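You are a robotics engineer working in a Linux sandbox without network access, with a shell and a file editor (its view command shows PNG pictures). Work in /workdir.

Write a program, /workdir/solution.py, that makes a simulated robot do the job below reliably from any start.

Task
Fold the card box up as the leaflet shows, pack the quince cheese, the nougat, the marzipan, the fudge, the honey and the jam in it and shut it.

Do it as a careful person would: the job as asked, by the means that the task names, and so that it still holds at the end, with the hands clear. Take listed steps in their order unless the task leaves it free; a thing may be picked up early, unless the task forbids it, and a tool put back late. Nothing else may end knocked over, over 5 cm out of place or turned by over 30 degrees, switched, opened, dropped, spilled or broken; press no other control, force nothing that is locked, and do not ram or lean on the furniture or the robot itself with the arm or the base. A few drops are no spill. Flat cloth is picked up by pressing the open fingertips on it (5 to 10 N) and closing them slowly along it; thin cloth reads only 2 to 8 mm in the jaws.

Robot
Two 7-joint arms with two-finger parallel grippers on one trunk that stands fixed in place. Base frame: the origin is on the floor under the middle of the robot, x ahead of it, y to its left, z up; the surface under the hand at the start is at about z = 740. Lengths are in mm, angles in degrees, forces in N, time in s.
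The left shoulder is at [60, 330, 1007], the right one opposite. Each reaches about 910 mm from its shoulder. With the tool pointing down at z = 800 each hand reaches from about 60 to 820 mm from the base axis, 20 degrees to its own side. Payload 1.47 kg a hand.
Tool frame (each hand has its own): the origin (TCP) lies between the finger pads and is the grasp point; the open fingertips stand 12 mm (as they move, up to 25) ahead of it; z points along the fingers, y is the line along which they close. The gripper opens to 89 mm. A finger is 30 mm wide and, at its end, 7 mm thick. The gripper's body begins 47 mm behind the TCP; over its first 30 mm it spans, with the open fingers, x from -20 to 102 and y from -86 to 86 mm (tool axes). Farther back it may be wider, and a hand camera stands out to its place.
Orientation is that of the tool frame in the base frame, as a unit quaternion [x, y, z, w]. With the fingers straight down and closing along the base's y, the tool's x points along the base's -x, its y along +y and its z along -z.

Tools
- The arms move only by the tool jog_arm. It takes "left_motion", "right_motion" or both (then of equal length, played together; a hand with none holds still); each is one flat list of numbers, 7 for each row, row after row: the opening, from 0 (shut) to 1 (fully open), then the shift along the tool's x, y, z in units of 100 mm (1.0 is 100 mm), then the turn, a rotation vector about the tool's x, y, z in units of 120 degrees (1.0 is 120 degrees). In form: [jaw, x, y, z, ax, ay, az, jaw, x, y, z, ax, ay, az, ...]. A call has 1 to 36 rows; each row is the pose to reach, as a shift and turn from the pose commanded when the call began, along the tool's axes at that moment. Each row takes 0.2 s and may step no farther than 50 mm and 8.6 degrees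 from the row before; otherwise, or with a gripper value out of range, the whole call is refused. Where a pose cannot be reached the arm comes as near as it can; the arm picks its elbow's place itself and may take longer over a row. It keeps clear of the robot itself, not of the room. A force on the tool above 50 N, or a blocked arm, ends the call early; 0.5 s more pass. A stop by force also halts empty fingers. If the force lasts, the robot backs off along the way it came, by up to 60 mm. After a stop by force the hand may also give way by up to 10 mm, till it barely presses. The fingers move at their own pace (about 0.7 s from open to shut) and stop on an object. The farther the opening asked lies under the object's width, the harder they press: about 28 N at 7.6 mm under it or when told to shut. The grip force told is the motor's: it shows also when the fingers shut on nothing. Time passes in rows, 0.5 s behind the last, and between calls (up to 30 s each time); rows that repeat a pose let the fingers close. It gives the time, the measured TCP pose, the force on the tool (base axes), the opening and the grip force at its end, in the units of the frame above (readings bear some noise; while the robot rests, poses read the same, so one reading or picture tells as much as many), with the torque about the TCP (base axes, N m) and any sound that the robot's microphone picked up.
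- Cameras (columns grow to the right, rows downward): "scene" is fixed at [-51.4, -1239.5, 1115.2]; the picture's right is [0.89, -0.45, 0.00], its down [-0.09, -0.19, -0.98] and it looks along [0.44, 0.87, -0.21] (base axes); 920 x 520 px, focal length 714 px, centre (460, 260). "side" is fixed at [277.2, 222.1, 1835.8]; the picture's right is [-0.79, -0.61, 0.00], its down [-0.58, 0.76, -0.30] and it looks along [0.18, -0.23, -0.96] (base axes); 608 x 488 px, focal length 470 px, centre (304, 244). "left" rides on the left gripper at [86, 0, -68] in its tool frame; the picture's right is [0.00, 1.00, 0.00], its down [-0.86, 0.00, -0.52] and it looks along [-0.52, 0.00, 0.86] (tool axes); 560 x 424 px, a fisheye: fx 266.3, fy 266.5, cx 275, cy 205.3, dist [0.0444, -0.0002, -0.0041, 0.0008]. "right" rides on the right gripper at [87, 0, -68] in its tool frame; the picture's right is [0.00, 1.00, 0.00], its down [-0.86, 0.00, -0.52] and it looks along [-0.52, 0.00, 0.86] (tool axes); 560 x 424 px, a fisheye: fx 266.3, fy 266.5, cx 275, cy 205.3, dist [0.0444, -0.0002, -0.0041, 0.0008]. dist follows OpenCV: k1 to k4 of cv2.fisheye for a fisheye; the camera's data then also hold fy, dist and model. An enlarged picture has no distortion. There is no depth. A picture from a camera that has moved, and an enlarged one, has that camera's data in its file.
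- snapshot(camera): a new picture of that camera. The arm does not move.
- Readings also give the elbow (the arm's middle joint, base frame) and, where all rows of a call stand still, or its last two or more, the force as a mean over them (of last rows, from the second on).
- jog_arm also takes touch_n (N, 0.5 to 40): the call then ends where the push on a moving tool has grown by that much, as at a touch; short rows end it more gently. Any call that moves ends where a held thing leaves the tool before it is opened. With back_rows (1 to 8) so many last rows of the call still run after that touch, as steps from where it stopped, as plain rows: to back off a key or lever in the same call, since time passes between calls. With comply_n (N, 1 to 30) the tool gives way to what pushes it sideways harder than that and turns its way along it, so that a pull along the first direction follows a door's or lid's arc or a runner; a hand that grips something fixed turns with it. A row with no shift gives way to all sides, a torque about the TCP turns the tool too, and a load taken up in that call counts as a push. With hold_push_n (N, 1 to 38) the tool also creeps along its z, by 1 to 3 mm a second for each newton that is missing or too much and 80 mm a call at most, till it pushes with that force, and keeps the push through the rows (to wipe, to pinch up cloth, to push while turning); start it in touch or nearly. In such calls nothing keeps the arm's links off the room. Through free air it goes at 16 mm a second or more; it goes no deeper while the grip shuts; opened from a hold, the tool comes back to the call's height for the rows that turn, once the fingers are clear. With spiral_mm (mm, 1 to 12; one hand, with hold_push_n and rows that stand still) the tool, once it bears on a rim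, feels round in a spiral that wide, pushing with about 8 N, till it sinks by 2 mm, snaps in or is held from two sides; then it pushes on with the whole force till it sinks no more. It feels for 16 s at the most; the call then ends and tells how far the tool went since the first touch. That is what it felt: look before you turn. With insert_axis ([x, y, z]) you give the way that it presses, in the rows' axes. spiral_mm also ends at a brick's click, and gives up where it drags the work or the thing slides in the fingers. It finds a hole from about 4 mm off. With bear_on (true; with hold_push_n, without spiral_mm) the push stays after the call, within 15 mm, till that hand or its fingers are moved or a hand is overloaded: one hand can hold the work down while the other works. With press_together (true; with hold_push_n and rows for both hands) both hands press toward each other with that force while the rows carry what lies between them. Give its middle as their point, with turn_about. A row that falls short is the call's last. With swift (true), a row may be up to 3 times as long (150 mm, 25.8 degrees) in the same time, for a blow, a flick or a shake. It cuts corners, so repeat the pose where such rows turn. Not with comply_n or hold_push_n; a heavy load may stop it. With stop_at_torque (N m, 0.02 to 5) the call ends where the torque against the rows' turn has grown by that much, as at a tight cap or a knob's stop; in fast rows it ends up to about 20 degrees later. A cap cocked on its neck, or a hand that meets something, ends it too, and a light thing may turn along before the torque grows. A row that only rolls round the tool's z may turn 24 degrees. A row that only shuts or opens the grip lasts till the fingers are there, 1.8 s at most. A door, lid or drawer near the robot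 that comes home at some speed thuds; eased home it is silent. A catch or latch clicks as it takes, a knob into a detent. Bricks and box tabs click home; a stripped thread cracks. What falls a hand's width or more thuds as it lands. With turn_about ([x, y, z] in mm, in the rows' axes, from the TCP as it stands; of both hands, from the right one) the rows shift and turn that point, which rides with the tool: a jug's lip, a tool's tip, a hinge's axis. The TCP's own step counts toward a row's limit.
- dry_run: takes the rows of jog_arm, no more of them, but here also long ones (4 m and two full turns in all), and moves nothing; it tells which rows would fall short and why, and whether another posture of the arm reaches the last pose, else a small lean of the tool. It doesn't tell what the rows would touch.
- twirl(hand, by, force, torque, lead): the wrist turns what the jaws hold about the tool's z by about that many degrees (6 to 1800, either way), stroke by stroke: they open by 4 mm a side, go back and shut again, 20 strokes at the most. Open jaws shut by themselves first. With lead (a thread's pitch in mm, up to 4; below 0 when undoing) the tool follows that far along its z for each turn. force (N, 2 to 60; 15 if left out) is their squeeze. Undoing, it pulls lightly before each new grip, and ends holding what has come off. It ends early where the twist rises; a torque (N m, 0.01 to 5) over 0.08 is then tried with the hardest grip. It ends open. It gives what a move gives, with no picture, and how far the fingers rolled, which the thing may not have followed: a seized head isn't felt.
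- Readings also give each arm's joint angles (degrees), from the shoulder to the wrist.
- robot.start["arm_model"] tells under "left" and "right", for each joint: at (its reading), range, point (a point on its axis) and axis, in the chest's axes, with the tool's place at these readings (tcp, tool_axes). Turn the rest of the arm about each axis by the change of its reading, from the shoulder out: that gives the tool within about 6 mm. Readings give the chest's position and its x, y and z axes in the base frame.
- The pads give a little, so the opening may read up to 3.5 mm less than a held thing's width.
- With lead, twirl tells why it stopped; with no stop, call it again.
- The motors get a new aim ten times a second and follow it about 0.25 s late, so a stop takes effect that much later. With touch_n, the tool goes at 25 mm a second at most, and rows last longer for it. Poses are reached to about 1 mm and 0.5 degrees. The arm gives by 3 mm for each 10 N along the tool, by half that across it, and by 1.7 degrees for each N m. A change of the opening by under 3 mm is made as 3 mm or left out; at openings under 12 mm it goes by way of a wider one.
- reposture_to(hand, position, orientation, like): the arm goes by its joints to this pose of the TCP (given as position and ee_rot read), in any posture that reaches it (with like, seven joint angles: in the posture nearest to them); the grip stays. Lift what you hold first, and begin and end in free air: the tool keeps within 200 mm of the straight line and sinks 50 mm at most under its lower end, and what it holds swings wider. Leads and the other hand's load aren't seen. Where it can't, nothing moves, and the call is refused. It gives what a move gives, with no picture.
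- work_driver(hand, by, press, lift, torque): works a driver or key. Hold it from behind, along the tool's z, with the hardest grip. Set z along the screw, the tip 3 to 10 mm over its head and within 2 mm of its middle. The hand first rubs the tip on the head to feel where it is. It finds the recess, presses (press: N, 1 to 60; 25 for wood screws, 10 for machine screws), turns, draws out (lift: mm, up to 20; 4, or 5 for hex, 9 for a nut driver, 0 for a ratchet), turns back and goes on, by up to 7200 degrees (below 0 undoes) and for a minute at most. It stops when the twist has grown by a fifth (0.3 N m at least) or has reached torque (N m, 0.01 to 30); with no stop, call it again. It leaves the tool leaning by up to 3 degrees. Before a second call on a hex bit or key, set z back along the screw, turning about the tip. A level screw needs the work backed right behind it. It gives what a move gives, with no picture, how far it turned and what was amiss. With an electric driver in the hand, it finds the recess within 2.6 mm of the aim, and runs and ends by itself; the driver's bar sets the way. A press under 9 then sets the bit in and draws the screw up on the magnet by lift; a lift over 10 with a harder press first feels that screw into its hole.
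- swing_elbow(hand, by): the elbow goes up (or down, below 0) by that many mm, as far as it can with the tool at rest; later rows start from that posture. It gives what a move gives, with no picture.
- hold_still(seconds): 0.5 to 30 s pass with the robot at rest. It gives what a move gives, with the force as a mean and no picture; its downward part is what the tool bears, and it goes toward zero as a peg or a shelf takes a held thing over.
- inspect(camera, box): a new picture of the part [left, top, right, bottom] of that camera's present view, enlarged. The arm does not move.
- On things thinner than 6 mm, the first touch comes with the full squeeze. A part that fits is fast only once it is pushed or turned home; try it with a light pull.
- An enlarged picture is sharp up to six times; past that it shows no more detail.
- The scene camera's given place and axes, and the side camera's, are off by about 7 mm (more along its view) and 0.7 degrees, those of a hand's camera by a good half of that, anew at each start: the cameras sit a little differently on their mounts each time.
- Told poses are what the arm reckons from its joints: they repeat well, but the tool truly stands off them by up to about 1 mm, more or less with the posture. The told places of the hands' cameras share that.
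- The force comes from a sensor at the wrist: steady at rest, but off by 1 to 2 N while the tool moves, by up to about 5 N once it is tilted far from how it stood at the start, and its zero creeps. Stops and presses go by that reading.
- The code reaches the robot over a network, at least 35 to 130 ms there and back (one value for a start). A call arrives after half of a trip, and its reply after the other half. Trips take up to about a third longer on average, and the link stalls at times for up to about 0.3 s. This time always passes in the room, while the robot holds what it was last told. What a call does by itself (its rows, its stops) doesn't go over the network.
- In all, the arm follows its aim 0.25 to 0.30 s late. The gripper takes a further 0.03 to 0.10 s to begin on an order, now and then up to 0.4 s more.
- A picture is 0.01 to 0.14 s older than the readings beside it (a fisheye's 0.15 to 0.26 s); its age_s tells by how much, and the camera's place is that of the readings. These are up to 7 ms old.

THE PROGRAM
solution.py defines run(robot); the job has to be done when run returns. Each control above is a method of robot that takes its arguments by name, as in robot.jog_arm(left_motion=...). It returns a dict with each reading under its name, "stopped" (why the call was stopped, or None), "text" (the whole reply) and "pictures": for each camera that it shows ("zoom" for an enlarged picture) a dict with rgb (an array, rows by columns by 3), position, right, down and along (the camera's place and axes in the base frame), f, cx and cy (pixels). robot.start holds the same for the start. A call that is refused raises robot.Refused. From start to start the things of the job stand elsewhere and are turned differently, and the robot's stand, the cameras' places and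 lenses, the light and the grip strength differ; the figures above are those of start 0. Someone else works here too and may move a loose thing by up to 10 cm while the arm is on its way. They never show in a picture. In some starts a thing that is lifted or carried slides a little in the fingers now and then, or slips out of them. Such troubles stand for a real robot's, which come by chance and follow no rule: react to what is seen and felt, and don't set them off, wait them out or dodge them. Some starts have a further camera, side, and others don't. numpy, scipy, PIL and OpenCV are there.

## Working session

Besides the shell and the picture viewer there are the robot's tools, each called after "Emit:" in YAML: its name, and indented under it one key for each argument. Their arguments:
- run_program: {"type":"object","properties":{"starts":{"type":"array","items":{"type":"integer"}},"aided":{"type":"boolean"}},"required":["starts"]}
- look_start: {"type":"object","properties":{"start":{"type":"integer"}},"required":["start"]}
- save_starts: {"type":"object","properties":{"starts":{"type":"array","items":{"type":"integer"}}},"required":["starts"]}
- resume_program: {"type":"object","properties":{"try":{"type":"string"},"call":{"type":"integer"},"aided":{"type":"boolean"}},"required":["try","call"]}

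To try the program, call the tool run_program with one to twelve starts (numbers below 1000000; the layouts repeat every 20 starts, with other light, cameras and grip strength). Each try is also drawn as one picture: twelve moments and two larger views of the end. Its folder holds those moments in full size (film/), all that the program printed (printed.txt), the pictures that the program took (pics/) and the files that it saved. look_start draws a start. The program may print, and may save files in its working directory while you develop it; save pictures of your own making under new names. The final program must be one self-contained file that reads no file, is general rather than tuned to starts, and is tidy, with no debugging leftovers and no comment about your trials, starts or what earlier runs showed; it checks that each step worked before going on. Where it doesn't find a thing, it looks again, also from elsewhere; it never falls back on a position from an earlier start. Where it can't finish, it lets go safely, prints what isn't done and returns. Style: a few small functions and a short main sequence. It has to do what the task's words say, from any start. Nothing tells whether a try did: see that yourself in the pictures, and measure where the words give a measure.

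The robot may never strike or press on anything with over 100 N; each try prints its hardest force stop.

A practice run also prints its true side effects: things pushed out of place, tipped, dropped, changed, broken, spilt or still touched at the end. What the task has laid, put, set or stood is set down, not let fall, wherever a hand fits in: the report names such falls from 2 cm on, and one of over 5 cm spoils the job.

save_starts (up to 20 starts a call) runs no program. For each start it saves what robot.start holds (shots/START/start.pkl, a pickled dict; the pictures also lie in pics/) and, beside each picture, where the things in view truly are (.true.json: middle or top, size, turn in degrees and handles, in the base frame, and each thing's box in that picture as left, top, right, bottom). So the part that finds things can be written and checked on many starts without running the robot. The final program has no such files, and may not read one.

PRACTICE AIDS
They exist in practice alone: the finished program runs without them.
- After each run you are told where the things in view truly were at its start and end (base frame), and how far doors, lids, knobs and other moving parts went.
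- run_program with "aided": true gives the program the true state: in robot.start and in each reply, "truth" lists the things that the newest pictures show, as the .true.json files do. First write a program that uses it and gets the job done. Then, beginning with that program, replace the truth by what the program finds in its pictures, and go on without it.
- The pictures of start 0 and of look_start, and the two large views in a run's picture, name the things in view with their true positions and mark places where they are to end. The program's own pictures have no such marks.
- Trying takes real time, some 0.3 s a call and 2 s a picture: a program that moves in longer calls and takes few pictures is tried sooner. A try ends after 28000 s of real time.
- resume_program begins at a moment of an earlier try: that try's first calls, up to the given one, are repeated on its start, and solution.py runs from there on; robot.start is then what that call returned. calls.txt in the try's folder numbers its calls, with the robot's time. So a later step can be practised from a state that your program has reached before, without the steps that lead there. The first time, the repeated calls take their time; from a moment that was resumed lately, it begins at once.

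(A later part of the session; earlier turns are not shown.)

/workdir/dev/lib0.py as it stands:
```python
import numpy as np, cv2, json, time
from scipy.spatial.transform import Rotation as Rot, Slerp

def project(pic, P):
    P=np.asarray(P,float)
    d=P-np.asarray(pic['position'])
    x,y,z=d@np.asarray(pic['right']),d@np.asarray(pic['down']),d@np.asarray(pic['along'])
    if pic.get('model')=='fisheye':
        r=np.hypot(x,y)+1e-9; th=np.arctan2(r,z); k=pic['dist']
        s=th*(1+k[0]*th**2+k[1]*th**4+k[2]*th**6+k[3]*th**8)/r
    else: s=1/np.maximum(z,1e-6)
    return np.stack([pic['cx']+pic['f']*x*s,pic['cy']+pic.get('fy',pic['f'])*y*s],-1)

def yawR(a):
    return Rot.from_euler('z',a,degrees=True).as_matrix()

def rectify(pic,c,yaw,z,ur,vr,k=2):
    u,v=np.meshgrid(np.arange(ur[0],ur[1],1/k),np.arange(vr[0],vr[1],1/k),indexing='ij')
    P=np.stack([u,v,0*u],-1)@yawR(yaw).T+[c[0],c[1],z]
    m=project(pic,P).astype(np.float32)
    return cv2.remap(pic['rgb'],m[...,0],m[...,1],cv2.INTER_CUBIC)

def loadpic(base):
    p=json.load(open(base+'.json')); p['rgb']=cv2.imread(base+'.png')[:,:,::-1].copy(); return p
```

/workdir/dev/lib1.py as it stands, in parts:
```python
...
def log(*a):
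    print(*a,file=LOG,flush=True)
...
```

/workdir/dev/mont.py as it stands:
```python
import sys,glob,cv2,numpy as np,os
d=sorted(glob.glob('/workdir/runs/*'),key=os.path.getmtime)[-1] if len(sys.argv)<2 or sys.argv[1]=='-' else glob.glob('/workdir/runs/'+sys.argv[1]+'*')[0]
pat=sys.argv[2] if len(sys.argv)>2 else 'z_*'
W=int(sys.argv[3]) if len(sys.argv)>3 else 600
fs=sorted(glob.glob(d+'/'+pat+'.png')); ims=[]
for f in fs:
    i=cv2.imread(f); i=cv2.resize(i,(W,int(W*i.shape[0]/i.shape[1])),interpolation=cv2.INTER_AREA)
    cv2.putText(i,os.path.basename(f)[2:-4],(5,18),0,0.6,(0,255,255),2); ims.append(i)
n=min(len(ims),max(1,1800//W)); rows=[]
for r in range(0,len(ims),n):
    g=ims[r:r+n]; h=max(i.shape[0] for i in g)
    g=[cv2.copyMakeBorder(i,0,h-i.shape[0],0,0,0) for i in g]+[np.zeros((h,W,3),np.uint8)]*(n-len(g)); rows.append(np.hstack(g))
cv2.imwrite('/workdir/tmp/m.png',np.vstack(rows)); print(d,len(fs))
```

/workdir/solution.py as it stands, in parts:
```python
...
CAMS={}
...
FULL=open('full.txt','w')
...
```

View /workdir/runs/002_start10/blank.png

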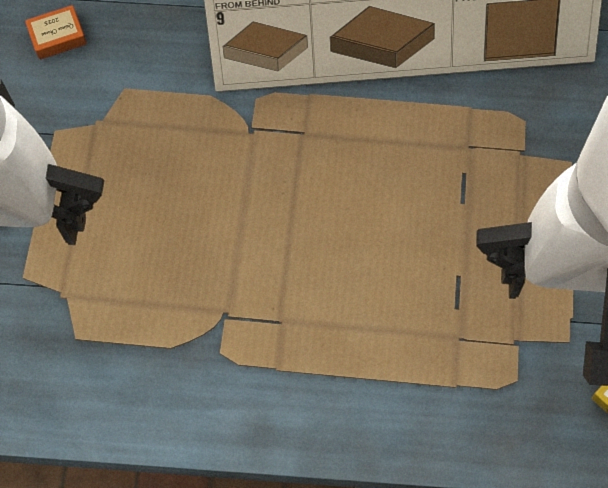

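```bash
cd /workdir && sed -n '/^#8 /,/^#9 /p' runs/012_start10/full.txt | cut -c1-260 | head -40
```

```text
#8 jog_arm time_s: 14.8
left_position: [676.4, 83.1, 768.0]
left_ee_rot: [0.011, 0.988, -0.136, -0.073]
left_ft_force: [2.7, 0.9, 24.3]
left_wrist_torque: [-0.09, -0.3, 0.02]
left_gripper_width: 0.0
left_gripper_force: 21.6
left_joint angles: [167.2, -69.7, -125.9, 65.2, -35.2, 67.3, -149.4]
left_elbow: [348.0, 352.0, 1079.9]
right_position: [485.3, 40.7, 755.7]
right_ee_rot: [0.712, 0.702, 0.022, 0.025]
right_ft_force: [-13.9, -1.2, 3.5]
right_wrist_torque: [0.02, 0.29, 0.02]
right_gripper_width: 89.2
right_gripper_force: 0.1
right_joint angles: [41.9, 33.8, -0.2, 108.4, -4.5, 35.2, -43.8]
right_elbow: [214.2, -191.9, 1221.1]
right joints allow a turn about the tool's z of: [260.0, -160.0]
chest position: [-0.8, 0.1, 1007.0]
chest axes: [[1.0, 0.0, 0.0008], [0.0, 1.0, 0.0001], [-0.0008, -0.0001, 1.0]]
#9 jog_arm time_s: 15.6
```

```bash
cd /workdir && cat > dev/kin.py <<'EOF'
import numpy as np
from scipy.spatial.transform import Rotation as Rot
def fk(m,q):
    R=np.eye(3); t=np.zeros(3); ax=[]; pt=[]
    for a,p,d in zip(np.array(m['axis']),np.array(m['point']),np.array(q)-m['at']):
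        ax.append(R@a); pt.append(R@p+t)
        S=Rot.from_rotvec(a/np.linalg.norm(a)*d,degrees=True).as_matrix()
        t=t+R@(p-S@p); R=R@S
    tcp=R@m['tcp']+t
    return tcp,R@np.array(m['tool_axes']).T,np.array(ax),np.array(pt)
EOF
cat > dev/fitc.py <<'EOF'
import sys,re,glob,pickle,json
sys.path.insert(0,'dev'); from kin import *
from scipy.optimize import nnls
M=pickle.load(open('shots/10/start.pkl','rb'))['arm_model']
rows=[];ys=[];info=[]
for d in sorted(glob.glob('runs/*')):
    try: full=open(d+'/full.txt').read(); lg=open(d+'/log.txt').read()
    except: continue
    if int(d[5:8])<int(sys.argv[1]): continue
    calls={int(b.split()[0]):b for b in ('\n'+full).split('\n#')[1:]}
    stopped=False
    for l in lg.split('\n'):
        m=re.match(r'#(\d+) ',l)
        if not m: continue
        b=calls[int(m[1])]
        if 'stop' in b.lower() or 'left the tool' in b: stopped=True
        if stopped: continue
        for h in ('left','right'):
            k=re.search(h[0].upper()+r':e\(([^)]*)\)F\(([^)]*)\)',l)
            if not k: continue
            e=np.array(eval(k[1])); F=np.array(eval(k[2]))
            if np.linalg.norm(F)<6: continue
            g=lambda n: np.array(json.loads(re.search(h+'_'+n+r': (\[.*?\])',b)[1]))
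            q=g('joint angles'); T=g('wrist_torque')
            tcp,R,ax,pt=fk(M[h],q); J=np.cross(ax,tcp-pt)/1000
            tau=J@F+ax@T
            cols=[J[i]*tau[i]*1000 for i in range(7)]+[R[:,2]*(R[:,2]@F),F-R[:,2]*(R[:,2]@F)]
            rows.append(np.array(cols).T); ys.append(e); info.append((d[5:8],m[1],h,F))
A=np.vstack(rows); y=np.hstack(ys); c,_=nnls(A,y); np.set_printoptions(precision=5,suppress=True); print(len(ys),c,np.std(A@c-y))
np.set_printoptions(precision=1)
for r,e,i in list(zip(rows,ys,info))[::6]: print(*i,e,r@c)
EOF
python3 dev/fitc.py 8
```

```text
96 [  0.00028   0.        0.00139   0.00176   0.00157   0.00015 118.41633
   0.39274   0.1717 ] 4.314112127118682
009 3 right [-3.1 -6.2 17.5] [ 2.3  0.4 10. ] [ 1.4 -0.3  8.6]
010 4 left [-6.8  3.7 21.5] [ 1.8 -1.2 14.7] [ 1.3 -1.7 12.5]
010 9 left [-0.3  1.3 18.9] [ 4.8 -1.6 14.3] [ 3.7 -1.6 12.5]
010 13 right [-10.8  -2.5   7.1] [-6.5  0.4  1.3] [-5.4  0.4  1.3]
011 6 left [-2.6  2.  26.1] [ 5.8 -1.8 21.1] [ 3.8 -1.9 16.8]
012 3 left [-11.6   5.5  30.3] [ 3.  -1.5 21.2] [ 1.  -1.8 17.3]
012 8 left [ 2.7  0.9 24.3] [ 8.1 -1.  21. ] [ 6.1 -1.1 16.7]
012 11 left [ 6.3 -0.2 22.6] [10.  -0.4 21. ] [ 7.4 -0.7 16.4]
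012 14 left [ 8.6 -0.2 21.7] [11.1 -0.  20.9] [ 8.3 -0.2 16.3]
012 17 left [ 9.  -0.2 21.7] [11.2  0.1 20.8] [ 8.5 -0.1 16.4]
012 23 left [ 7.   0.4 22.8] [10.6  0.1 20.9] [ 7.9 -0.1 16.6]
012 27 left [ 7.5  3.3 23. ] [12.1  2.5 21. ] [ 9.   2.1 16.6]
012 33 left [ 5.8  3.5 23.8] [11.2  2.  20.9] [ 8.3  1.8 16.8]
014 15 right [-11.7  -2.4   7.3] [-4.2  0.4  2.5] [-5.3  0.9  1.3]
014 27 right [-21.1  -8.6  22.5] [-5.   0.1  9.1] [-6.8  0.6  7.4]
015 21 left [ 3.2  2.3 24.5] [-1.4 -1.2  0. ] [ 6.7  0.2 16.8]
```

```bash
cd /workdir && sed -i 's/    if int(d\[5:8\])<int(sys.argv\[1\]): continue/    if int(d[5:8])<int(sys.argv[1]) or int(d[5:8]) in (13,14,15): continue/' dev/fitc.py && sed -i 's/\[::6\]/[::4]/' dev/fitc.py && python3 dev/fitc.py 6
```

```text
77 [ 0.00075  0.00092  0.00127  0.00137  0.00197  0.00131 28.00047  0.29554
  0.18664] 0.3216728546234856
009 3 right [-3.1 -6.2 17.5] [ 2.3  0.4 10. ] [ 2.8 -0.  10.3]
009 8 right [-3.8 -0.3 14. ] [1.9 3.4 9.5] [1.6 3.6 9.7]
010 6 left [-4.1  2.6 20.2] [ 2.9 -1.4 14.4] [ 3.5 -1.5 14.8]
010 9 left [-0.3  1.3 18.9] [ 4.8 -1.6 14.3] [ 5.3 -1.4 15. ]
010 12 right [-0.1 -1.8  6.5] [ 1.8 -0.1  3.9] [1.9 0.3 4.2]
010 14 right [-8.2 -0.9  2.2] [-5.6  0.1 -1.4] [-5.2  0.6 -1. ]
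011 6 left [-2.6  2.  26.1] [ 5.8 -1.8 21.1] [ 5.9 -1.8 20.6]
011 8 left [ 4.2  0.6 23.6] [ 8.8 -0.9 21.1] [ 9.2 -0.8 20.7]
012 5 left [-8.8  4.  28.8] [ 3.9 -2.  21. ] [ 3.4 -2.  20.7]
012 8 left [ 2.7  0.9 24.3] [ 8.1 -1.  21. ] [ 8.5 -1.1 20.8]
012 10 left [ 5.5  0.2 23.1] [ 9.8 -0.4 21. ] [ 9.7 -0.7 20.7]
012 12 left [ 7.4 -0.2 22.3] [10.5 -0.5 21.1] [10.6 -0.5 20.7]
012 14 left [ 8.6 -0.2 21.7] [11.1 -0.  20.9] [11.1 -0.1 20.6]
012 16 left [ 9.1 -0.3 21.6] [11.2  0.1 20.8] [11.3 -0.1 20.6]
012 19 left [ 7.7  0.  22.6] [11.   0.1 20.8] [10.9 -0.3 21. ]
012 23 left [ 7.   0.4 22.8] [10.6  0.1 20.9] [10.6 -0.1 20.9]
012 26 left [ 8.2  3.2 22.8] [12.5  2.6 21. ] [12.1  2.7 21. ]
012 29 left [ 7.   3.3 23.2] [11.7  2.2 20.9] [11.5  2.4 21. ]
012 33 left [ 5.8  3.5 23.8] [11.2  2.  20.9] [11.   2.2 21.1]
012 38 left [ 4.2  3.4 24.3] [ 9.8  1.2 21.1] [10.1  1.5 21. ]
```

```bash
cd /workdir
cat > dev/lib2.py <<'EOF'

np.set_printoptions(precision=1,suppress=True,linewidth=220)
DOWN=np.diag([-1.,1,-1]); HANDS=('left','right'); TABLE=740.; Z=np.array([0,0,1.])
GIVE=np.array([.75,.92,1.27,1.37,1.97,1.31,0])*1e-6
def rv(v): return Rot.from_rotvec(v,degrees=True).as_matrix()
def cs(a): return np.cos(np.radians(a)),np.sin(np.radians(a))
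def tipz(w): return 12+np.sqrt(55**2-(35.465-(88.9-w)/2)**2)-42.04
def fk(m,q):
    R=np.eye(3); t=np.zeros(3); ax=[]; pt=[]
    for a,p,d in zip(np.array(m['axis']),np.array(m['point']),np.array(q)-m['at']):
        ax.append(R@a); pt.append(R@p+t); S=rv(a*d); t=t+R@(p-S@p); R=R@S
    return R@m['tcp']+t,R@np.array(m['tool_axes']).T,np.array(ax),np.array(pt)
class Pose:
    def __init__(s,p,R,w,push=(0,0,0)): s.p,s.R,s.w,s.push=np.array(p,float),np.array(R),float(w),np.array(push,float)
    def moved(s,d=(0,0,0),w=None): return Pose(s.p+d,s.R,s.w if w is None else w)
LOG=open('log.txt','w'); FULL=open('full.txt','w'); CAMS={}
def log(*a): print(*a,file=LOG,flush=True)
def fm(v,d=1): return '('+','.join(f'{x:.{d}f}' for x in v)+')'
SHORT={'left side':'Ls','right side':'Rs','left front ear':'Lfe','right front ear':'Rfe','left back ear':'Lbe','right back ear':'Rbe','front wall':'fw','wall top':'wt','inner wall':'iw','back wall':'bw','lid':'lid','lid flap':'flap','left lid wing':'Lw','right lid wing':'Rw'}
class Arms:
    def __init__(s,robot):
        s.robot=robot; s.r=robot.start; s.model=robot.start.get('arm_model') or MODEL; s.cmd={h:s.measured(h) for h in HANDS}; s.aim=dict(s.cmd); s.truth={}; s.n=0; s.note(s.r)
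    def measured(s,h): return Pose(s.r[h+'_position'],Rot.from_quat(s.r[h+'_ee_rot']).as_matrix(),s.r[h+'_gripper_width'])
    def force(s,h): return np.array(s.r.get(h+'_mean force',s.r[h+'_ft_force']))
    def give(s,h):
        tcp,R,ax,pt=fk(s.model[h],s.r[h+'_joint angles']); J=np.cross(ax,tcp-pt)
        return J.T@(GIVE[:,None]*J)+R@np.diag([.18,.18,.3])@R.T
    def note(s,r):
        s.now={t['name']:t for t in r.get('truth',[])}; s.truth.update(s.now)
    def sync(s,h):
        m=s.measured(h); s.cmd[h]=Pose(m.p,m.R,s.cmd[h].w)
    def state(s,tag=''):
        b=s.truth.get('card box',{})
        a=' '.join(f"{SHORT[n[9:]]}={t['now']:.0f}" for n,t in sorted(s.now.items()) if 'now' in t and abs(t['now'])>.5)
        e=' '.join(f"{h[0].upper()}:"+(f"e{fm(s.measured(h).p-s.aim[h].p,0)}" if np.linalg.norm(s.measured(h).p-s.aim[h].p)>1.5 else '')+(f"F{fm(s.force(h),0)}" if np.linalg.norm(s.force(h))>1.2 else '')+f"w{s.r[h+'_gripper_width']:.0f}" for h in HANDS)
        snd=[l for l in s.r['text'].split('\n') if 'sound' in l or 'heard' in l or 'short' in l or 'click' in l]
        log(f"#{s.n} t{s.r['time_s']:.0f} {tag} | {fm(b.get('centre',[0])[:2],0)}y{b.get('yaw',0):.0f}{' TILT%d'%b['tilt'] if b.get('tilt') else ''} {a} | {e}",(s.r['stopped'] or '')[:60],*[x[:150] for x in snd])
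    def call(s,name,**k):
        r=getattr(s.robot,name)(**k); s.n+=1; s.note(r)
        print(f'#{s.n}',name,r['text'],file=FULL,flush=True)
        if 'left_position' in r: s.r=r
        return r
    def go(s,left=None,right=None,speed=200,turn=42,tag='',**opt):
        ways={h:(w if isinstance(w,list) else [w]) for h,w in (('left',left),('right',right)) if w is not None}
        m=max(map(len,ways.values())); rows={h:[] for h in ways}; at={h:s.cmd[h] for h in ways}; C={h:s.give(h) for h in ways}
        for i in range(m):
            to={h:w[min(i,len(w)-1)] for h,w in ways.items()}; s.aim.update(to)
            to={h:q.moved(C[h]@q.push) for h,q in to.items()}
            n=1
            for h in ways:
                n=max(n,np.linalg.norm(to[h].p-at[h].p)/(speed*.2),np.degrees(Rot.from_matrix(at[h].R.T@to[h].R).magnitude())/(turn*.2))
            n=int(np.ceil(n-1e-6))
            for h in ways:
                a,b=at[h],to[h]; w=Rot.from_matrix(a.R.T@b.R).as_rotvec(degrees=True)
                rows[h]+=[Pose(a.p+(b.p-a.p)*k/n,a.R@rv(w*k/n),a.w+(b.w-a.w)*k/n) for k in range(1,n+1)]
            at=to
        total=len(next(iter(rows.values())))
        step=int(np.ceil(total/np.ceil(total/36)))
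        for i in range(0,total,step):
            k={}
            for h in ways:
                c=s.cmd[h]
                k[h+'_motion']=[float(x) for q in rows[h][i:i+step] for x in (min(1,max(0,q.w/88.9)),*(c.R.T@(q.p-c.p)/100),*(Rot.from_matrix(c.R.T@q.R).as_rotvec(degrees=True)/120))]
            r=s.call('jog_arm',**k,**opt)
            for h in ways: s.cmd[h]=rows[h][i:i+step][-1]
            if r['stopped']:
                for h in HANDS: s.sync(h)
                break
        s.state(tag)
        return r['stopped']
    def wait(s,t,tag='wait'):
        s.call('hold_still',seconds=t); s.state(tag)
    def zoom(s,name,P,w=300,cam='scene'):
        sc=s.robot.start.get('pictures',{}).get(cam) or CAMS.get(cam) or CAMS.setdefault(cam,s.call('snapshot',camera=cam)['pictures'][cam])
        c=project(sc,P); h=w*sc['f']/np.linalg.norm(np.array(P)-sc['position'])/2; a=1.77 if cam=='scene' else 1.25
        W,H=(920,520) if cam=='scene' else (608,488)
        r=s.call('inspect',camera=cam,box=[max(0,c[0]-h),max(0,c[1]-h/a),min(W,c[0]+h),min(H,c[1]+h/a)])
        cv2.imwrite(f'z_{s.n:03d}_{name}.png',r['pictures']['zoom']['rgb'][:,:,::-1])
    def snap(s,cam,name=''):
        r=s.call('snapshot',camera=cam); p=r['pictures'][cam]
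        cv2.imwrite(f'z_{s.n:03d}_{cam}_{name}.png',p['rgb'][:,:,::-1]); return p
    def angle(s,n): return s.truth['card box '+n]['now']
class Frame:
    def __init__(s,c,yaw): s.c=np.array([c[0],c[1],TABLE]); s.yaw=yaw; s.R=yawR(yaw)
    def P(s,u,v,z=0): return s.c+s.R@[u,v,z]
    def pose(s,tip,yaw=0,lean=(0,0),w=0,pad=(0,0,0),push=(0,0,0)):
        """lean: degrees that the body leans toward +u, +v; pad: the side whose finger's pad stands at tip."""
        R=s.R@rv([-lean[1],lean[0],0])@yawR(yaw)@DOWN
        side=np.sign(R[:,1]@(s.R@pad))
        return Pose(s.P(*tip)-R@[0,side*w/2,tipz(w)],R,w,s.R@push)
def true_frame(A):
    b=A.truth['card box']; return Frame(b['centre'],b['yaw'])
EOF
python3 - <<'EOF'
import pickle
M=pickle.load(open('/workdir/shots/11/start.pkl','rb'))['arm_model']
open('/workdir/dev/lib2.py','a').write('MODEL='+repr(M)+'\n')
EOF
sed -i 's/lib1.py/lib2.py/' dev/mk.sh
cat > dev/steps.py <<'EOF'

def V(*a): return np.array(a,float)
def rise(A,h,z=130):
    c=A.cmd[h]; return Pose([*A.aim[h].p[:2],TABLE+z],c.R,c.w)
def hold(A,B,h,at,lean,f=30,yaw=0):
    P=lambda z,push=(0,0,0): B.pose((*at,z),yaw,lean,push=push)
    A.go(**{h:[P(90),P(12)]}); A.go(**{h:[P(3),P(3,(0,0,-f))]},speed=40,tag='hold')
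    return lambda side: P(3,V(0,0,-f)+side)
def edge_lift(A,B,h,g,keep,hinge,out,L,yaw,N,W=60,lift=4,top=45):
    P=lambda a,z,push=(0,0,0): B.pose(hinge+out*a+Z*z,yaw,out*5,W,out,push)
    A.go(**{h:[P(L+9,90),P(L+9,8)]})
    A.go(**{h:[P(L+9,0,-2*Z),P(L,0,-2*Z),P(L,0,-2*Z-N*out)],g:[keep(0),keep(0),keep(out*N*.6)]},speed=40,tag='load')
    f=B.R.T@A.force(h); e=B.R.T@(A.measured(h).p-P(L,0).p); da=e@out
    way=[];kp=[]
    for th in (0,5,10,15,22,30,38,top):
        c,s=cs(th); n=N*np.interp(th,[20,45],[1,.5]); l=lift*min(1,th/12)
        push=-n*(out*c+Z*s)+l*(Z*c-out*s)
        way.append(P(L*c+da,L*s,push)); kp.append(keep(-out*(push@out)*.6))
    A.go(**{h:way,g:kp},speed=40,tag='lift')
def fold_side(A,s):
    B=true_frame(A); out=V(s,0,0); hinge=V(s*106.5,0,0)
    keep=hold(A,B,'left',(-s*62,35),(-s*10,15))
    edge_lift(A,B,'right','left',keep,hinge,out,51.5,-90,18)
    B=true_frame(A)
    def P(th,r,le,f=6):
        c,sn=cs(th); n=Z*c-out*sn
        return B.pose(hinge+Z*1.5+r*(out*c+Z*sn)-1.5*n,-90,out*le,60,out,f*n)
    A.go(right=[P(60,42,5),P(90,36,8),P(110,38,14),P(131,40,20)],left=keep(out*3),speed=60,tag='over')
    A.wait(7)
    A.go(right=[P(100,40,12,3),P(65,45,8,0)],left=keep(0),speed=80,tag='back')
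    A.go(right=rise(A,'right'),left=rise(A,'left'),tag='free')
def fold_ear(A,B,h,s,e,end=150,yaw=0):
    """s: side (+-u), e: end (+-v)"""
    def P(th,z=14,r=32):
        c,sn=cs(th); d=V(-s*sn,e*c,0); n=V(-s*c,-e*sn,0)
        off=1.5+15*abs(c)+13.5*abs(sn)
        return B.pose(V(s*111,e*88,z)+r*d-off*n,yaw,(0,0),0)
    A.go(**{h:[P(-18,90),P(-18)]})
    A.go(**{h:[P(t) for t in (0,25,50,70,90)]},speed=80,tag='ear90')
    A.go(**{h:[P(t) for t in (110,130,end)]},speed=80,tag='earend')
    A.wait(5)
    A.go(**{h:[P(110,30),P(80,70,36),P(80,100,36)]},speed=80,tag='earfree')
def front(A,B,keep):
    out=V(0,-1,0); hinge=V(0,-91.5,0)
    edge_lift(A,B,'right','left',keep,hinge,out,105.5,0,8,lift=2,top=42)
    B=true_frame(A)
    PA=lambda a,z,w=60,le=5: B.pose(hinge-out*a+Z*z,0,out*le,w,out)
    PB=lambda a,z,w,le=0: B.pose(hinge-out*a+Z*z,0,out*le,w,-out)
    A.go(right=[PA(-50,76),PA(-2,80)],left=keep(0),speed=60,tag='fw up'); A.zoom('up',B.P(0,-90,40))
    A.go(right=[PA(15,78,50),PA(28,68,40)],speed=40,tag='over')
    A.go(right=[PA(33,56,30,0)],speed=40,tag='flat'); A.zoom('flat',B.P(0,-90,40))
    A.go(right=[PA(32,56,0,0)]*3,speed=40,tag='shut')
    A.go(right=[PB(32,57,10),PB(32,57,20),PB(32,57,30),PB(32,57,39),PB(32,57,39)],speed=40,tag='open')
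    A.go(right=[PB(30,42,36)],speed=30,tag='down'); A.zoom('down',B.P(0,-90,40))
    A.go(right=[PB(26,28,30)],speed=30,tag='down')
    A.go(right=[PB(17,20,20)],speed=30,tag='down')
    A.go(right=[PB(3.5,18,0)]*4,speed=30,tag='pinch'); A.zoom('pinch',B.P(0,-90,40))
    A.go(right=[PB(18.5,18,30)]*3,speed=30,tag='open')
    A.go(right=rise(A,'right'),left=rise(A,'left'),tag='free'); A.zoom('done',B.P(0,-90,40))
EOF
cat > dev/mk.sh <<'EOF'
#!/bin/bash
cd /workdir; cat dev/lib0.py dev/lib2.py dev/steps.py ${1:-dev/exp.py} > solution.py
EOF
cat > dev/exp.py <<'EOF'
def run(robot):
    A=Arms(robot)
    for s in (1,-1): fold_side(A,s)
    B=true_frame(A)
    A.go(right=B.pose((0,-150,130)))
    keep=hold(A,B,'left',(0,45),(0,22),20)
    for s in (1,-1): fold_ear(A,B,'right',s,-1)
    A.zoom('ears',B.P(0,-90,40))
    front(A,true_frame(A),keep)
EOF
dev/mk.sh
```

```text
(no output)
```

Emit:
run_program:
  starts: [11]
  aided: true

```text
start 11: the program ran to its end; ended at 102 s after 51 calls; force stops 6, the hardest at 67 N; side effects: none; picture: runs/016_start11/film.png
truly, at the start (base frame, mm): card box middle [422.0, 18.0, 741.0], turned -1.0 degrees; quince cheese middle [314.0, 449.0, 750.0], turned 50.0 degrees; card box inside top [422.0, 19.0, 743.0], turned -1.0 degrees; nougat middle [455.0, 439.0, 749.0], turned 58.0 degrees; marzipan middle [617.0, 451.0, 749.0], turned -80.0 degrees; fudge middle [296.0, -303.0, 750.0], turned 82.0 degrees; honey middle [452.0, -295.0, 751.0], turned 9.0 degrees; jam middle [675.0, -236.0, 751.0], turned -145.0 degrees; card box inner wall middle [419.0, -157.0, 741.0], turned to -0.0 degrees (shut 90.0, open 0.0); card box wall top middle [420.0, -129.0, 741.0], turned to -0.0 degrees (shut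 90.0, open 0.0); card box front wall middle [420.0, -100.0, 741.0], turned to -0.0 degrees (shut 90.0, open 0.0); card box lid middle [426.0, 247.0, 741.0], turned to 0.0 degrees (shut 90.0, open 0.0); card box back wall middle [424.0, 135.0, 741.0], turned to -0.0 degrees (shut 90.0, open 0.0); card box right front ear middle [552.0, -102.0, 741.0], turned to -0.0 degrees (shut 90.0, open 0.0); card box left lid wing middle [304.0, 252.0, 741.0], turned to 0.0 degrees (shut 90.0, open 0.0); card box right lid wing middle [548.0, 248.0, 741.0], turned to 0.0 degrees (shut 90.0, open 0.0)
truly, at the end (base frame, mm): card box middle [399.0, 23.0, 742.0], turned -2.0 degrees; quince cheese middle [314.0, 449.0, 750.0], turned 50.0 degrees; card box inside top [399.0, 25.0, 743.0], turned -2.0 degrees; nougat middle [455.0, 439.0, 749.0], turned 58.0 degrees; marzipan middle [617.0, 451.0, 749.0], turned -80.0 degrees; fudge middle [296.0, -303.0, 750.0], turned 82.0 degrees; honey middle [452.0, -295.0, 751.0], turned 9.0 degrees; jam middle [675.0, -236.0, 751.0], turned -145.0 degrees; card box front wall middle [395.0, -94.0, 743.0], turned to 3.8 degrees (shut 90.0, open 0.0); card box wall top middle [394.0, -123.0, 745.0], turned to -1.3 degrees (shut 90.0, open 0.0); card box back wall middle [404.0, 140.0, 742.0], turned to 0.0 degrees (shut 90.0, open 0.0); card box inner wall middle [393.0, -151.0, 746.0], turned to -1.4 degrees (shut 90.0, open 0.0); card box right front ear middle [522.0, -99.0, 757.0], turned to -1.5 degrees (shut 90.0, open 0.0); card box right side middle [526.0, 18.0, 758.0], turned to 39.3 degrees (shut 90.0, open 0.0); card box right back ear middle [530.0, 135.0, 757.0], turned to -0.9 degrees (shut 90.0, open 0.0); card box left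 front ear middle [263.0, -89.0, 742.0], turned to 0.0 degrees (shut 90.0, open 0.0)
truly, parts that move: card box inner wall turns from 90 (shut) to 0 (open) degrees: -0 at the start, -1.4 to -0 on the way, -1.4 at the end; card box wall top turns from 90 (shut) to 0 (open) degrees: -0 at the start, -1.3 to -0 on the way, -1.3 at the end; card box front wall turns from 90 (shut) to 0 (open) degrees: -0 at the start, -0 to 3.8 on the way, 3.8 at the end; card box lid turns from 90 (shut) to 0 (open) degrees: 0 at the start, 0 to 0 on the way, -0 at the end; card box back wall turns from 90 (shut) to 0 (open) degrees: -0 at the start, -0 to -0 on the way, 0 at the end; card box right front ear turns from 90 (shut) to 0 (open) degrees: -0 at the start, -1.5 to -0 on the way, -1.5 at the end; card box left lid wing turns from 90 (shut) to 0 (open) degrees: 0 at the start, 0 to 0 on the way, 0 at the end; card box right lid wing turns from 90 (shut) to 0 (open) degrees: 0 at the start, 0 to 0 on the way, 0 at the end
```

```bash
cd /workdir && cat $(dev/last)/log.txt | cut -c1-250; python3 dev/mont.py - 'z_*' 600
```

```text
#1 t3  | (422,18)y-1  | L:w0 R:w89 
#2 t4 hold | (423,17)y-1  | L:e(-1,1,3)F(-3,2,42)w0 R:w89 
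#3 t8  | (423,17)y-1  | L:e(-1,1,2)F(-3,2,42)w0 R:w60 
#4 t10 load | (423,17)y-1  | L:e(-0,0,2)F(-12,4,39)w0 R:e(-2,0,-0)F(13,-1,4)w62 
#5 t12 lift | (422,17)y-1 Rs=46 | L:e(-0,-0,2)F(-10,7,45)w0 R:F(10,-0,4)w62 
#6 t13 over | (422,17)y-1 Rs=134 | L:e(-0,-0,2)F(-8,7,45)w0 R:e(-2,0,-2)F(2,0,4)w61 
#7 t21 wait | (423,16)y-1 Rbe=-1 Rfe=-1 Rs=135 | L:e(-0,-0,2)F(-7,6,45)w0 R:e(-3,0,-1)F(2,-0,3)w61 
#8 t22 back | (423,16)y-1 Rbe=-1 Rfe=-1 Rs=79 | L:e(-0,-0,2)F(-3,5,42)w0 R:w60 
#9 t24 free | (419,17)y-1 Rbe=-1 Rfe=-1 Rs=79 | L:w0 R:w60 
#10 t26  | (419,17)y-1 Rbe=-1 Rfe=-1 Rs=79 | L:e(-6,-2,44)F(-28,4,19)w0 R:e(8,-16,-10)F(27,-4,-20)w60  left hand out of reach, approached as far as the arm can: row 6 (row 6: the arm would meet the other arm; short by 38.0 mm and 0.0 degrees)
#11 t27 hold | (419,17)y-1 Rbe=-1 Rfe=-1 Rs=79 | L:e(-7,-2,53)F(-28,4,19)w0 R:e(8,-15,-10)F(27,-4,-20)w60  left hand out of reach, approached as far as the arm can: row 1 (row 1: the arm would meet the other arm; short by 5.0 mm and 0.0 degrees)
#12 t28  | (419,17)y-1 Rbe=-1 Rfe=-1 Rs=79 | L:e(-18,-4,53)F(-0,-2,1)w0 R:e(238,-24,88)F(2,1,1)w60 stopped in row 2 (left hand): the force on the tool passed i
#13 t30 load | (419,17)y-1 Rbe=-1 Rfe=-1 Rs=79 | L:e(-49,-5,29)F(-1,-0,0)w0 R:e(189,-30,72)w60 stopped in row 10 (left hand): the force on the tool passed 
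#14 t32 lift | (421,18)y-1 Rbe=-1 Rfe=-1 Rs=63 | L:e(-46,-3,3)F(-1,0,2)w0 R:e(9,-20,2)w60 stopped in row 8 (left hand): the force on the tool passed i
#15 t34 over | (409,22)y-2 Rbe=-1 Rfe=-1 Rs=63 | L:e(-60,-5,2)F(-1,-1,2)w0 R:e(111,-32,7)F(1,-1,0)w60 stopped in row 6 (right hand): the force on the tool passed 
#16 t42 wait | (408,22)y-2 Rbe=-1 Rfe=-1 Rs=63 | L:e(-61,-5,2)F(0,-0,2)w0 R:e(111,-31,7)w60 
#17 t43 back | (402,23)y-2 Rbe=-1 Rfe=-1 Rs=64 | L:e(-66,-9,3)w0 R:e(142,-38,6)F(1,-2,0)w60 stopped in row 4 (left hand): the force on the tool passed i
#18 t44 free | (401,23)y-2 Rbe=-1 Rfe=-1 Rs=64 | L:e(-78,-11,-80)F(-2,0,-0)w0 R:e(126,-44,-34)F(0,-2,-1)w60 stopped in row 3 (left hand): the force on the tool passed i
#19 t47  | (401,23)y-2 Rbe=-1 Rs=64 | L:e(-76,-11,-80)w0 R:e(0,3,-0)w0 
#20 t49  | (401,23)y-2 Rbe=-1 Rs=64 | L:w0 R:e(0,2,-0)w0 
#21 t50 hold | (401,23)y-2 Rbe=-1 Rs=64 | L:F(-0,3,22)w0 R:e(0,2,-0)w0 
#22 t53  | (401,23)y-2 Rbe=-1 Rfe=-1 Rs=15 | L:F(-2,2,24)w0 R:e(2,4,1)F(1,0,2)w0 
#23 t56 ear90 | (401,23)y-2 Rbe=-1 Rfe=-2 Rs=39 | L:F(-2,3,23)w0 R:e(1,4,-0)w0 
#24 t57 earend | (401,23)y-2 Rbe=-1 Rfe=-2 Rs=39 | L:F(-2,2,23)w0 R:e(1,4,-0)w0 
#25 t63 wait | (401,23)y-2 Rbe=-1 Rfe=-2 Rs=39 | L:F(-2,2,23)w0 R:e(1,3,-0)w0 
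#26 t65 earfree | (401,23)y-2 Rbe=-1 Rfe=-2 Rs=39 | L:F(-2,3,23)w0 R:e(0,4,0)w0 
#27 t67  | (401,23)y-2 Rbe=-1 Rs=39 | L:F(-1,2,23)w0 R:e(1,-1,-2)w0 
#28 t69 ear90 | (401,23)y-2 Rbe=-1 Rs=39 | L:F(-2,2,23)w0 R:e(2,0,-3)w0 
#29 t70 earend | (401,23)y-2 Rbe=-1 Rs=39 | L:F(-1,2,23)w0 R:e(1,1,-3)w0 
#30 t76 wait | (401,23)y-2 Rbe=-1 Rs=39 | L:F(-2,2,23)w0 R:e(1,1,-3)w0 
#31 t78 earfree | (401,23)y-2 Rbe=-1 Rs=39 | L:F(-1,2,22)w0 R:e(0,0,-2)w0 
#33 t80  | (401,23)y-2 Rbe=-1 Rfe=-2 Rs=39 | L:F(-2,2,23)w0 R:e(3,1,-1)w60 
#34 t81 load | (401,23)y-2 Rbe=-1 Rfe=-2 Rs=39 | L:F(-1,8,24)w0 R:e(4,1,-0)F(-0,-11,5)w62 
#35 t85 lift | (401,23)y-2 fw=4 iw=-1 Rbe=-1 Rs=39 wt=-1 | L:F(-2,5,23)w0 R:e(1,4,-2)w60 
#36 t87 fw up | (401,23)y-2 fw=4 iw=-1 Rbe=-1 Rs=39 wt=-1 | L:F(0,2,22)w0 R:e(0,2,-2)w60 
#38 t88 over | (401,23)y-2 fw=4 iw=-1 Rbe=-1 Rs=39 wt=-1 | L:F(-1,3,23)w0 R:e(-0,3,-1)w40 
#39 t90 flat | (401,23)y-2 fw=4 iw=-1 Rbe=-1 Rs=39 wt=-1 | L:F(-0,3,22)w0 R:e(-0,2,-1)w30 
#41 t92 shut | (401,23)y-2 fw=4 iw=-1 Rbe=-1 Rs=39 wt=-1 | L:F(-0,3,23)w0 R:e(-0,2,-1)w0 
#42 t93 open | (401,23)y-2 fw=4 iw=-1 Rbe=-1 Rfe=-2 Rs=39 wt=-1 | L:F(-0,3,22)w0 R:e(0,2,-1)w39 
#43 t95 down | (401,23)y-2 fw=4 iw=-1 Rbe=-1 Rfe=-2 Rs=39 wt=-1 | L:F(-0,3,22)w0 R:e(1,3,-1)w36 
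#45 t96 down | (401,23)y-2 fw=4 iw=-1 Rbe=-1 Rfe=-2 Rs=39 wt=-1 | L:F(-0,3,23)w0 R:e(1,2,-1)w32 
#46 t97 down | (401,23)y-2 fw=4 iw=-1 Rbe=-1 Rfe=-2 Rs=39 wt=-1 | L:F(0,3,22)w0 R:e(1,2,-1)w20 
#47 t98 pinch | (401,23)y-2 fw=4 iw=-1 Rbe=-1 Rfe=-2 Rs=39 wt=-1 | L:F(-0,3,22)w0 R:e(2,2,-1)w0 
#49 t100 open | (401,23)y-2 fw=4 iw=-1 Rbe=-1 Rfe=-2 Rs=39 wt=-1 | L:F(-0,3,22)w0 R:e(1,2,-1)w30 
#50 t102 free | (399,23)y-2 fw=4 iw=-1 Rbe=-1 Rfe=-2 Rs=39 wt=-1 | L:e(3,-0,1)w0 R:e(0,2,-1)w30 
/workdir/runs/016_start11 6
```

```bash
cd /workdir && python3 - <<'EOF'
s=open('dev/lib2.py').read()
s=s.replace("""            if r['stopped']:
                for h in HANDS: s.sync(h)
                break
        s.state(tag)
        return r['stopped']""","""            if r['stopped']:
                for h in HANDS: s.sync(h)
                break
        s.state(tag)
        if not r['stopped']:
            for h in HANDS:
                if np.linalg.norm(s.force(h))>5: print(json.dumps([h,list(s.measured(h).p-s.cmd[h].p),list(s.force(h)),s.r[h+'_wrist_torque'],s.r[h+'_joint angles'],list(s.force('left' if h=='right' else 'right'))]),file=DATA,flush=True)
        if (r['stopped'] and not soft) or 'out of reach' in r['text']: raise Abort(tag)
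        return r['stopped']""")
s=s.replace("tag='',**opt):\n        ways","tag='',soft=False,**opt):\n        ways")
s=s.replace("LOG=open(","class Abort(Exception): pass\nDATA=open('data.txt','w'); LOG=open(")
s=s.replace("        total=len(next(iter(rows.values())))\n","        total=len(next(iter(rows.values())))\n        if hasattr(s.robot,'check'): s.robot.check({h:rows.get(h,[s.cmd[h]]*total) for h in HANDS},tag)\n")
s+='''
def run(robot):
    A=Arms(robot)
    try: main(A)
    except Abort as e:
        log('ABORT',e); A.zoom('abort',true_frame(A).P(0,0,60),600)
'''
open('dev/lib2.py','w').write(s)
EOF
cat > dev/fake.py <<'EOF'
"""Offline echo robot: reports hand-hand clearance of solution.py."""
import sys,pickle,json,glob,os,numpy as np
from scipy.spatial import cKDTree
from scipy.spatial.transform import Rotation as Rot
os.chdir('/workdir/tmp'); sys.path.insert(0,'/workdir')
import solution as S
def box(x,y,z,d=7):
    g=np.stack(np.meshgrid(*[np.linspace(a,b,int((b-a)/d)+2) for a,b in (x,y,z)],indexing='ij'),-1)
    m=np.ones(g.shape[:3],bool); m[1:-1,1:-1,1:-1]=False; return g[m]
def shape(w):
    t=S.tipz(w); P={'finger':box((-15,15),(-w/2-14,w/2+14),(t-50,t)),'link':box((-20,20),(-max(55,w/2+42),max(55,w/2+42)),(-77,-35)),'cam':box((62,104),(-22,22),(-95,-52)),'camarm':box((30,75),(-15,15),(-140,-85)),
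     'body':box((-37,37),(-55,55),(-165,-60)),'block':box((-58,-35),(-25,25),(-145,-95)),'wrist':box((-42,42),(-42,42),(-290,-165))}
    return np.vstack(list(P.values())),sum(([k]*len(v) for k,v in P.items()),[])
class Fake:
    def __init__(s,n):
        s.start=pickle.load(open(f'/workdir/shots/{n}/start.pkl','rb')); T={}
        for f in glob.glob(f'/workdir/shots/{n}/pics/*.true.json'):
            for t in json.load(open(f))['things']: T[t['name']]=t
        s.start['truth']=list(T.values()); s.r=dict(s.start); s.r['text']=''; s.sh={}
    def check(s,rows,tag):
        best=(1e9,)
        for a,b in zip(rows['left'],rows['right']):
            if np.linalg.norm(a.p-b.p)>330: continue
            (pa,na),(pb,nb)=[s.sh.get(round(q.w/10)) or s.sh.setdefault(round(q.w/10),shape(min(88,q.w))) for q in (a,b)]
            d,i=cKDTree(pa@a.R.T+a.p).query(pb@b.R.T+b.p,distance_upper_bound=60); k=d.argmin()
            if d[k]<60: best=min(best,(d[k],na[i[k]],nb[k]))
        if best[0]<35: print(f'{tag}: clearance {best[0]:.0f} L.{best[1]} R.{best[2]}')
    def jog_arm(s,**k):
        for h in S.HANDS:
            m=k.get(h+'_motion')
            if m is None: continue
            m=np.array(m).reshape(-1,7); R=Rot.from_quat(s.r[h+'_ee_rot']); assert len(m)<=36
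            s.r[h+'_position']=list(s.r[h+'_position']+R.apply(m[-1,1:4]*100)); s.r[h+'_ee_rot']=list((R*Rot.from_rotvec(m[-1,4:]*120,degrees=True)).as_quat()); s.r[h+'_gripper_width']=m[-1,0]*88.9
        s.r['time_s']+=len(m)*.2+.6
        return dict(s.r)
    def hold_still(s,seconds): s.r['time_s']+=seconds; return dict(s.r)
    def inspect(s,**k): return {'text':'','pictures':{'zoom':s.start['pictures']['left']}}
    def snapshot(s,camera): return {'text':'','pictures':s.start['pictures']}
F=Fake(int(sys.argv[1]) if len(sys.argv)>1 else 11); S.Arms.give=lambda s,h: np.zeros((3,3)); S.run(F); print('time',F.r['time_s'])
EOF
python3 - <<'EOF'
s=open('/workdir/dev/steps.py').read()
s=s.replace("""def hold(A,B,h,at,lean,f=30,yaw=0):
    P=lambda z,push=(0,0,0): B.pose((*at,z),yaw,lean,push=push)
    A.go(**{h:[P(90),P(12)]}); A.go(**{h:[P(3),P(3,(0,0,-f))]},speed=40,tag='hold')
    return lambda side: P(3,V(0,0,-f)+side)""","""def park(A,B,h,yaw=0,w=0):
    e=1 if h=='left' else -1
    A.go(**{h:[rise(A,h),B.pose((0,e*250,130),yaw,w=w)]},tag='park')
def hold(A,B,h,at,lean,f=30,yaw=0):
    P=lambda z,push=(0,0,0): B.pose((*at,z),yaw,lean,push=push)
    A.go(**{h:[P(100),P(14)]},tag='to hold'); A.go(**{h:[P(5.5),P(5.5,(0,0,-f))]},speed=40,tag='hold')
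    return lambda side: P(5.5,V(0,0,-f)+side)""")
s=s.replace("""    A.go(right=rise(A,'right'),left=rise(A,'left'),tag='free')
def fold_ear""","""    park(A,B,'right',-90,60); A.go(left=rise(A,'left'),tag='free')
def fold_ear""")
s=s.replace("A.go(**{h:[P(L+9,90),P(L+9,8)]})","A.go(**{h:[P(L+9,100),P(L+9,8)]},tag='to edge')")
open('/workdir/dev/steps.py','w').write(s)
EOF
cat > dev/exp.py <<'EOF'
def main(A):
    park(A,true_frame(A),'right',-90,60)
    for s in (1,-1): fold_side(A,s)
    B=true_frame(A)
    park(A,B,'right')
    keep=hold(A,B,'left',(0,45),(0,22),20)
    for s in (1,-1): fold_ear(A,B,'right',s,-1)
    A.zoom('ears',B.P(0,-90,40))
    front(A,true_frame(A),keep)
EOF
dev/mk.sh; python3 dev/fake.py
```

```text
Traceback (most recent call last):
  File "/workdir/dev/fake.py", line 39, in <module>
    F=Fake(int(sys.argv[1]) if len(sys.argv)>1 else 11); S.Arms.give=lambda s,h: np.zeros((3,3)); S.run(F); print('time',F.r['time_s'])
                                                                                                  ~~~~~^^^
  File "/workdir/solution.py", line 127, in run
    try: main(A)
         ~~~~^^^
  File "/workdir/solution.py", line 194, in main
    for s in (1,-1): fold_side(A,s)
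                     ~~~~~~~~~^^^^^
  File "/workdir/solution.py", line 154, in fold_side
    keep=hold(A,B,'left',(-s*62,35),(-s*10,15))
  File "/workdir/solution.py", line 139, in hold
    A.go(**{h:[P(100),P(14)]},tag='to hold'); A.go(**{h:[P(5.5),P(5.5,(0,0,-f))]},speed=40,tag='hold')
    ~~~~^^^^^^^^^^^^^^^^^^^^^^^^^^^^^^^^^^^^
  File "/workdir/solution.py", line 90, in go
    r=s.call('jog_arm',**k,**opt)
  File "/workdir/solution.py", line 64, in call
    r=getattr(s.robot,name)(**k); s.n+=1; s.note(r)
  File "/workdir/dev/fake.py", line 34, in jog_arm
    s.r['time_s']+=len(m)*.2+.6
                   ~~~^^^
TypeError: object of type 'NoneType' has no len()
```

```bash
cd /workdir && sed -i "s/s.r\['time_s'\]+=len(m)\*.2+.6/s.r['time_s']+=len(list(k.values())[0])\/7*.2+.6/" dev/fake.py && python3 dev/fake.py
```

```text
lift: clearance 25 L.cam R.link
over: clearance 12 L.cam R.body
back: clearance 14 L.cam R.body
park: clearance 29 L.cam R.link
over: clearance 21 L.body R.link
flat: clearance 14 L.link R.link
shut: clearance 22 L.link R.link
time 103.40000000000003
```

```bash
cd /workdir && sed -i "s/hinge=V(s\*106.5,0,0)/hinge=V(s*106.5,-10,0)/; s/(-s\*62,35),(-s\*10,15))/(-s*66,35),(-s*12,20))/" dev/steps.py && sed -i "s/(0,45),(0,22),20/(0,55),(0,25),22/" dev/exp.py && dev/mk.sh && python3 dev/fake.py
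```

```text
over: clearance 31 L.cam R.body
back: clearance 33 L.cam R.body
flat: clearance 28 L.link R.link
time 103.00000000000003
```

Emit:
run_program:
  starts: [11]
  aided: true

```text
start 11: the program crashed; ended at 0 s after 0 calls; force stops 0; side effects: none; picture: runs/017_start11/film.png
truly, at the start (base frame, mm): card box middle [422.0, 18.0, 741.0], turned -1.0 degrees; quince cheese middle [314.0, 449.0, 750.0], turned 50.0 degrees; card box inside top [422.0, 19.0, 743.0], turned -1.0 degrees; nougat middle [455.0, 439.0, 749.0], turned 58.0 degrees; marzipan middle [617.0, 451.0, 749.0], turned -80.0 degrees; fudge middle [296.0, -303.0, 750.0], turned 82.0 degrees; honey middle [452.0, -295.0, 751.0], turned 9.0 degrees; jam middle [675.0, -236.0, 751.0], turned -145.0 degrees; card box inner wall middle [419.0, -157.0, 741.0], turned to -0.0 degrees (shut 90.0, open 0.0); card box wall top middle [420.0, -129.0, 741.0], turned to -0.0 degrees (shut 90.0, open 0.0); card box front wall middle [420.0, -100.0, 741.0], turned to -0.0 degrees (shut 90.0, open 0.0); card box lid middle [426.0, 247.0, 741.0], turned to 0.0 degrees (shut 90.0, open 0.0); card box back wall middle [424.0, 135.0, 741.0], turned to -0.0 degrees (shut 90.0, open 0.0); card box right front ear middle [552.0, -102.0, 741.0], turned to -0.0 degrees (shut 90.0, open 0.0); card box left lid wing middle [304.0, 252.0, 741.0], turned to 0.0 degrees (shut 90.0, open 0.0); card box right lid wing middle [548.0, 248.0, 741.0], turned to 0.0 degrees (shut 90.0, open 0.0)
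truly, at the end (base frame, mm): card box middle [422.0, 18.0, 741.0], turned -1.0 degrees; quince cheese middle [314.0, 449.0, 750.0], turned 50.0 degrees; card box inside top [422.0, 19.0, 743.0], turned -1.0 degrees; nougat middle [455.0, 439.0, 749.0], turned 58.0 degrees; marzipan middle [617.0, 451.0, 749.0], turned -80.0 degrees; fudge middle [296.0, -303.0, 750.0], turned 82.0 degrees; honey middle [452.0, -295.0, 751.0], turned 9.0 degrees; jam middle [675.0, -236.0, 751.0], turned -145.0 degrees; card box inner wall middle [419.0, -157.0, 741.0], turned to -0.0 degrees (shut 90.0, open 0.0); card box wall top middle [420.0, -129.0, 741.0], turned to -0.0 degrees (shut 90.0, open 0.0); card box front wall middle [420.0, -100.0, 741.0], turned to -0.0 degrees (shut 90.0, open 0.0); card box lid middle [426.0, 247.0, 741.0], turned to 0.0 degrees (shut 90.0, open 0.0); card box back wall middle [424.0, 135.0, 741.0], turned to -0.0 degrees (shut 90.0, open 0.0); card box right front ear middle [552.0, -102.0, 741.0], turned to -0.0 degrees (shut 90.0, open 0.0); card box left lid wing middle [304.0, 252.0, 741.0], turned to 0.0 degrees (shut 90.0, open 0.0); card box right lid wing middle [548.0, 248.0, 741.0], turned to 0.0 degrees (shut 90.0, open 0.0)
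truly, parts that move: card box inner wall turns from 90 (shut) to 0 (open) degrees: -0 at the start, -0 to -0 on the way, -0 at the end; card box wall top turns from 90 (shut) to 0 (open) degrees: -0 at the start, -0 to -0 on the way, -0 at the end; card box front wall turns from 90 (shut) to 0 (open) degrees: -0 at the start, -0 to -0 on the way, -0 at the end; card box lid turns from 90 (shut) to 0 (open) degrees: 0 at the start, 0 to 0 on the way, 0 at the end; card box back wall turns from 90 (shut) to 0 (open) degrees: -0 at the start, -0 to -0 on the way, -0 at the end; card box right front ear turns from 90 (shut) to 0 (open) degrees: -0 at the start, -0 to -0 on the way, -0 at the end; card box left lid wing turns from 90 (shut) to 0 (open) degrees: 0 at the start, 0 to 0 on the way, 0 at the end; card box right lid wing turns from 90 (shut) to 0 (open) degrees: 0 at the start, 0 to 0 on the way, 0 at the end
Traceback (most recent call last):
  File "solution.py", line 127, in run
    try: main(A)
         ~~~~^^^
  File "solution.py", line 193, in main
    park(A,true_frame(A),'right',-90,60)
    ~~~~^^^^^^^^^^^^^^^^^^^^^^^^^^^^^^^^
  File "solution.py", line 136, in park
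    A.go(**{h:[rise(A,h),B.pose((0,e*250,130),yaw,w=w)]},tag='park')
    ~~~~^^^^^^^^^^^^^^^^^^^^^^^^^^^^^^^^^^^^^^^^^^^^^^^^^^^^^^^^^^^^
  File "solution.py", line 83, in go
    if hasattr(s.robot,'check'): s.robot.check({h:rows.get(h,[s.cmd[h]]*total) for h in HANDS},tag)
                                 ~~~~~~~~~~~~~^^^^^^^^^^^^^^^^^^^^^^^^^^^^^^^^^^^^^^^^^^^^^^^^^^^^^
TypeError: Robot.__getattr__.<locals>.call() takes 0 positional arguments but 2 were given
```

```bash
cd /workdir && cat $(dev/last)/log.txt | cut -c1-200; python3 dev/mont.py - 'z_*' 600
```

```text
Traceback (most recent call last):
  File "/workdir/dev/mont.py", line 10, in <module>
    for r in range(0,len(ims),n):
             ~~~~~^^^^^^^^^^^^^^
ValueError: range() arg 3 must not be zero
```

```bash
cd /workdir && sed -i "s/if hasattr(s.robot,'check'):/if type(s.robot).__name__=='Fake':/" dev/lib2.py && dev/mk.sh && cat > dev/rep <<'EOF'
#!/bin/bash
cd /workdir; d=$(dev/last); grep -v -E '^#[0-9]+ t[0-9]+ (park|to hold|to edge|) \|[^F]*$' $d/log.txt | cut -c1-${1:-190}; ls $d/z_* >/dev/null 2>&1 && python3 dev/mont.py - 'z_*' ${2:-600}
EOF
chmod +x dev/rep
```

```text
(no output)
```

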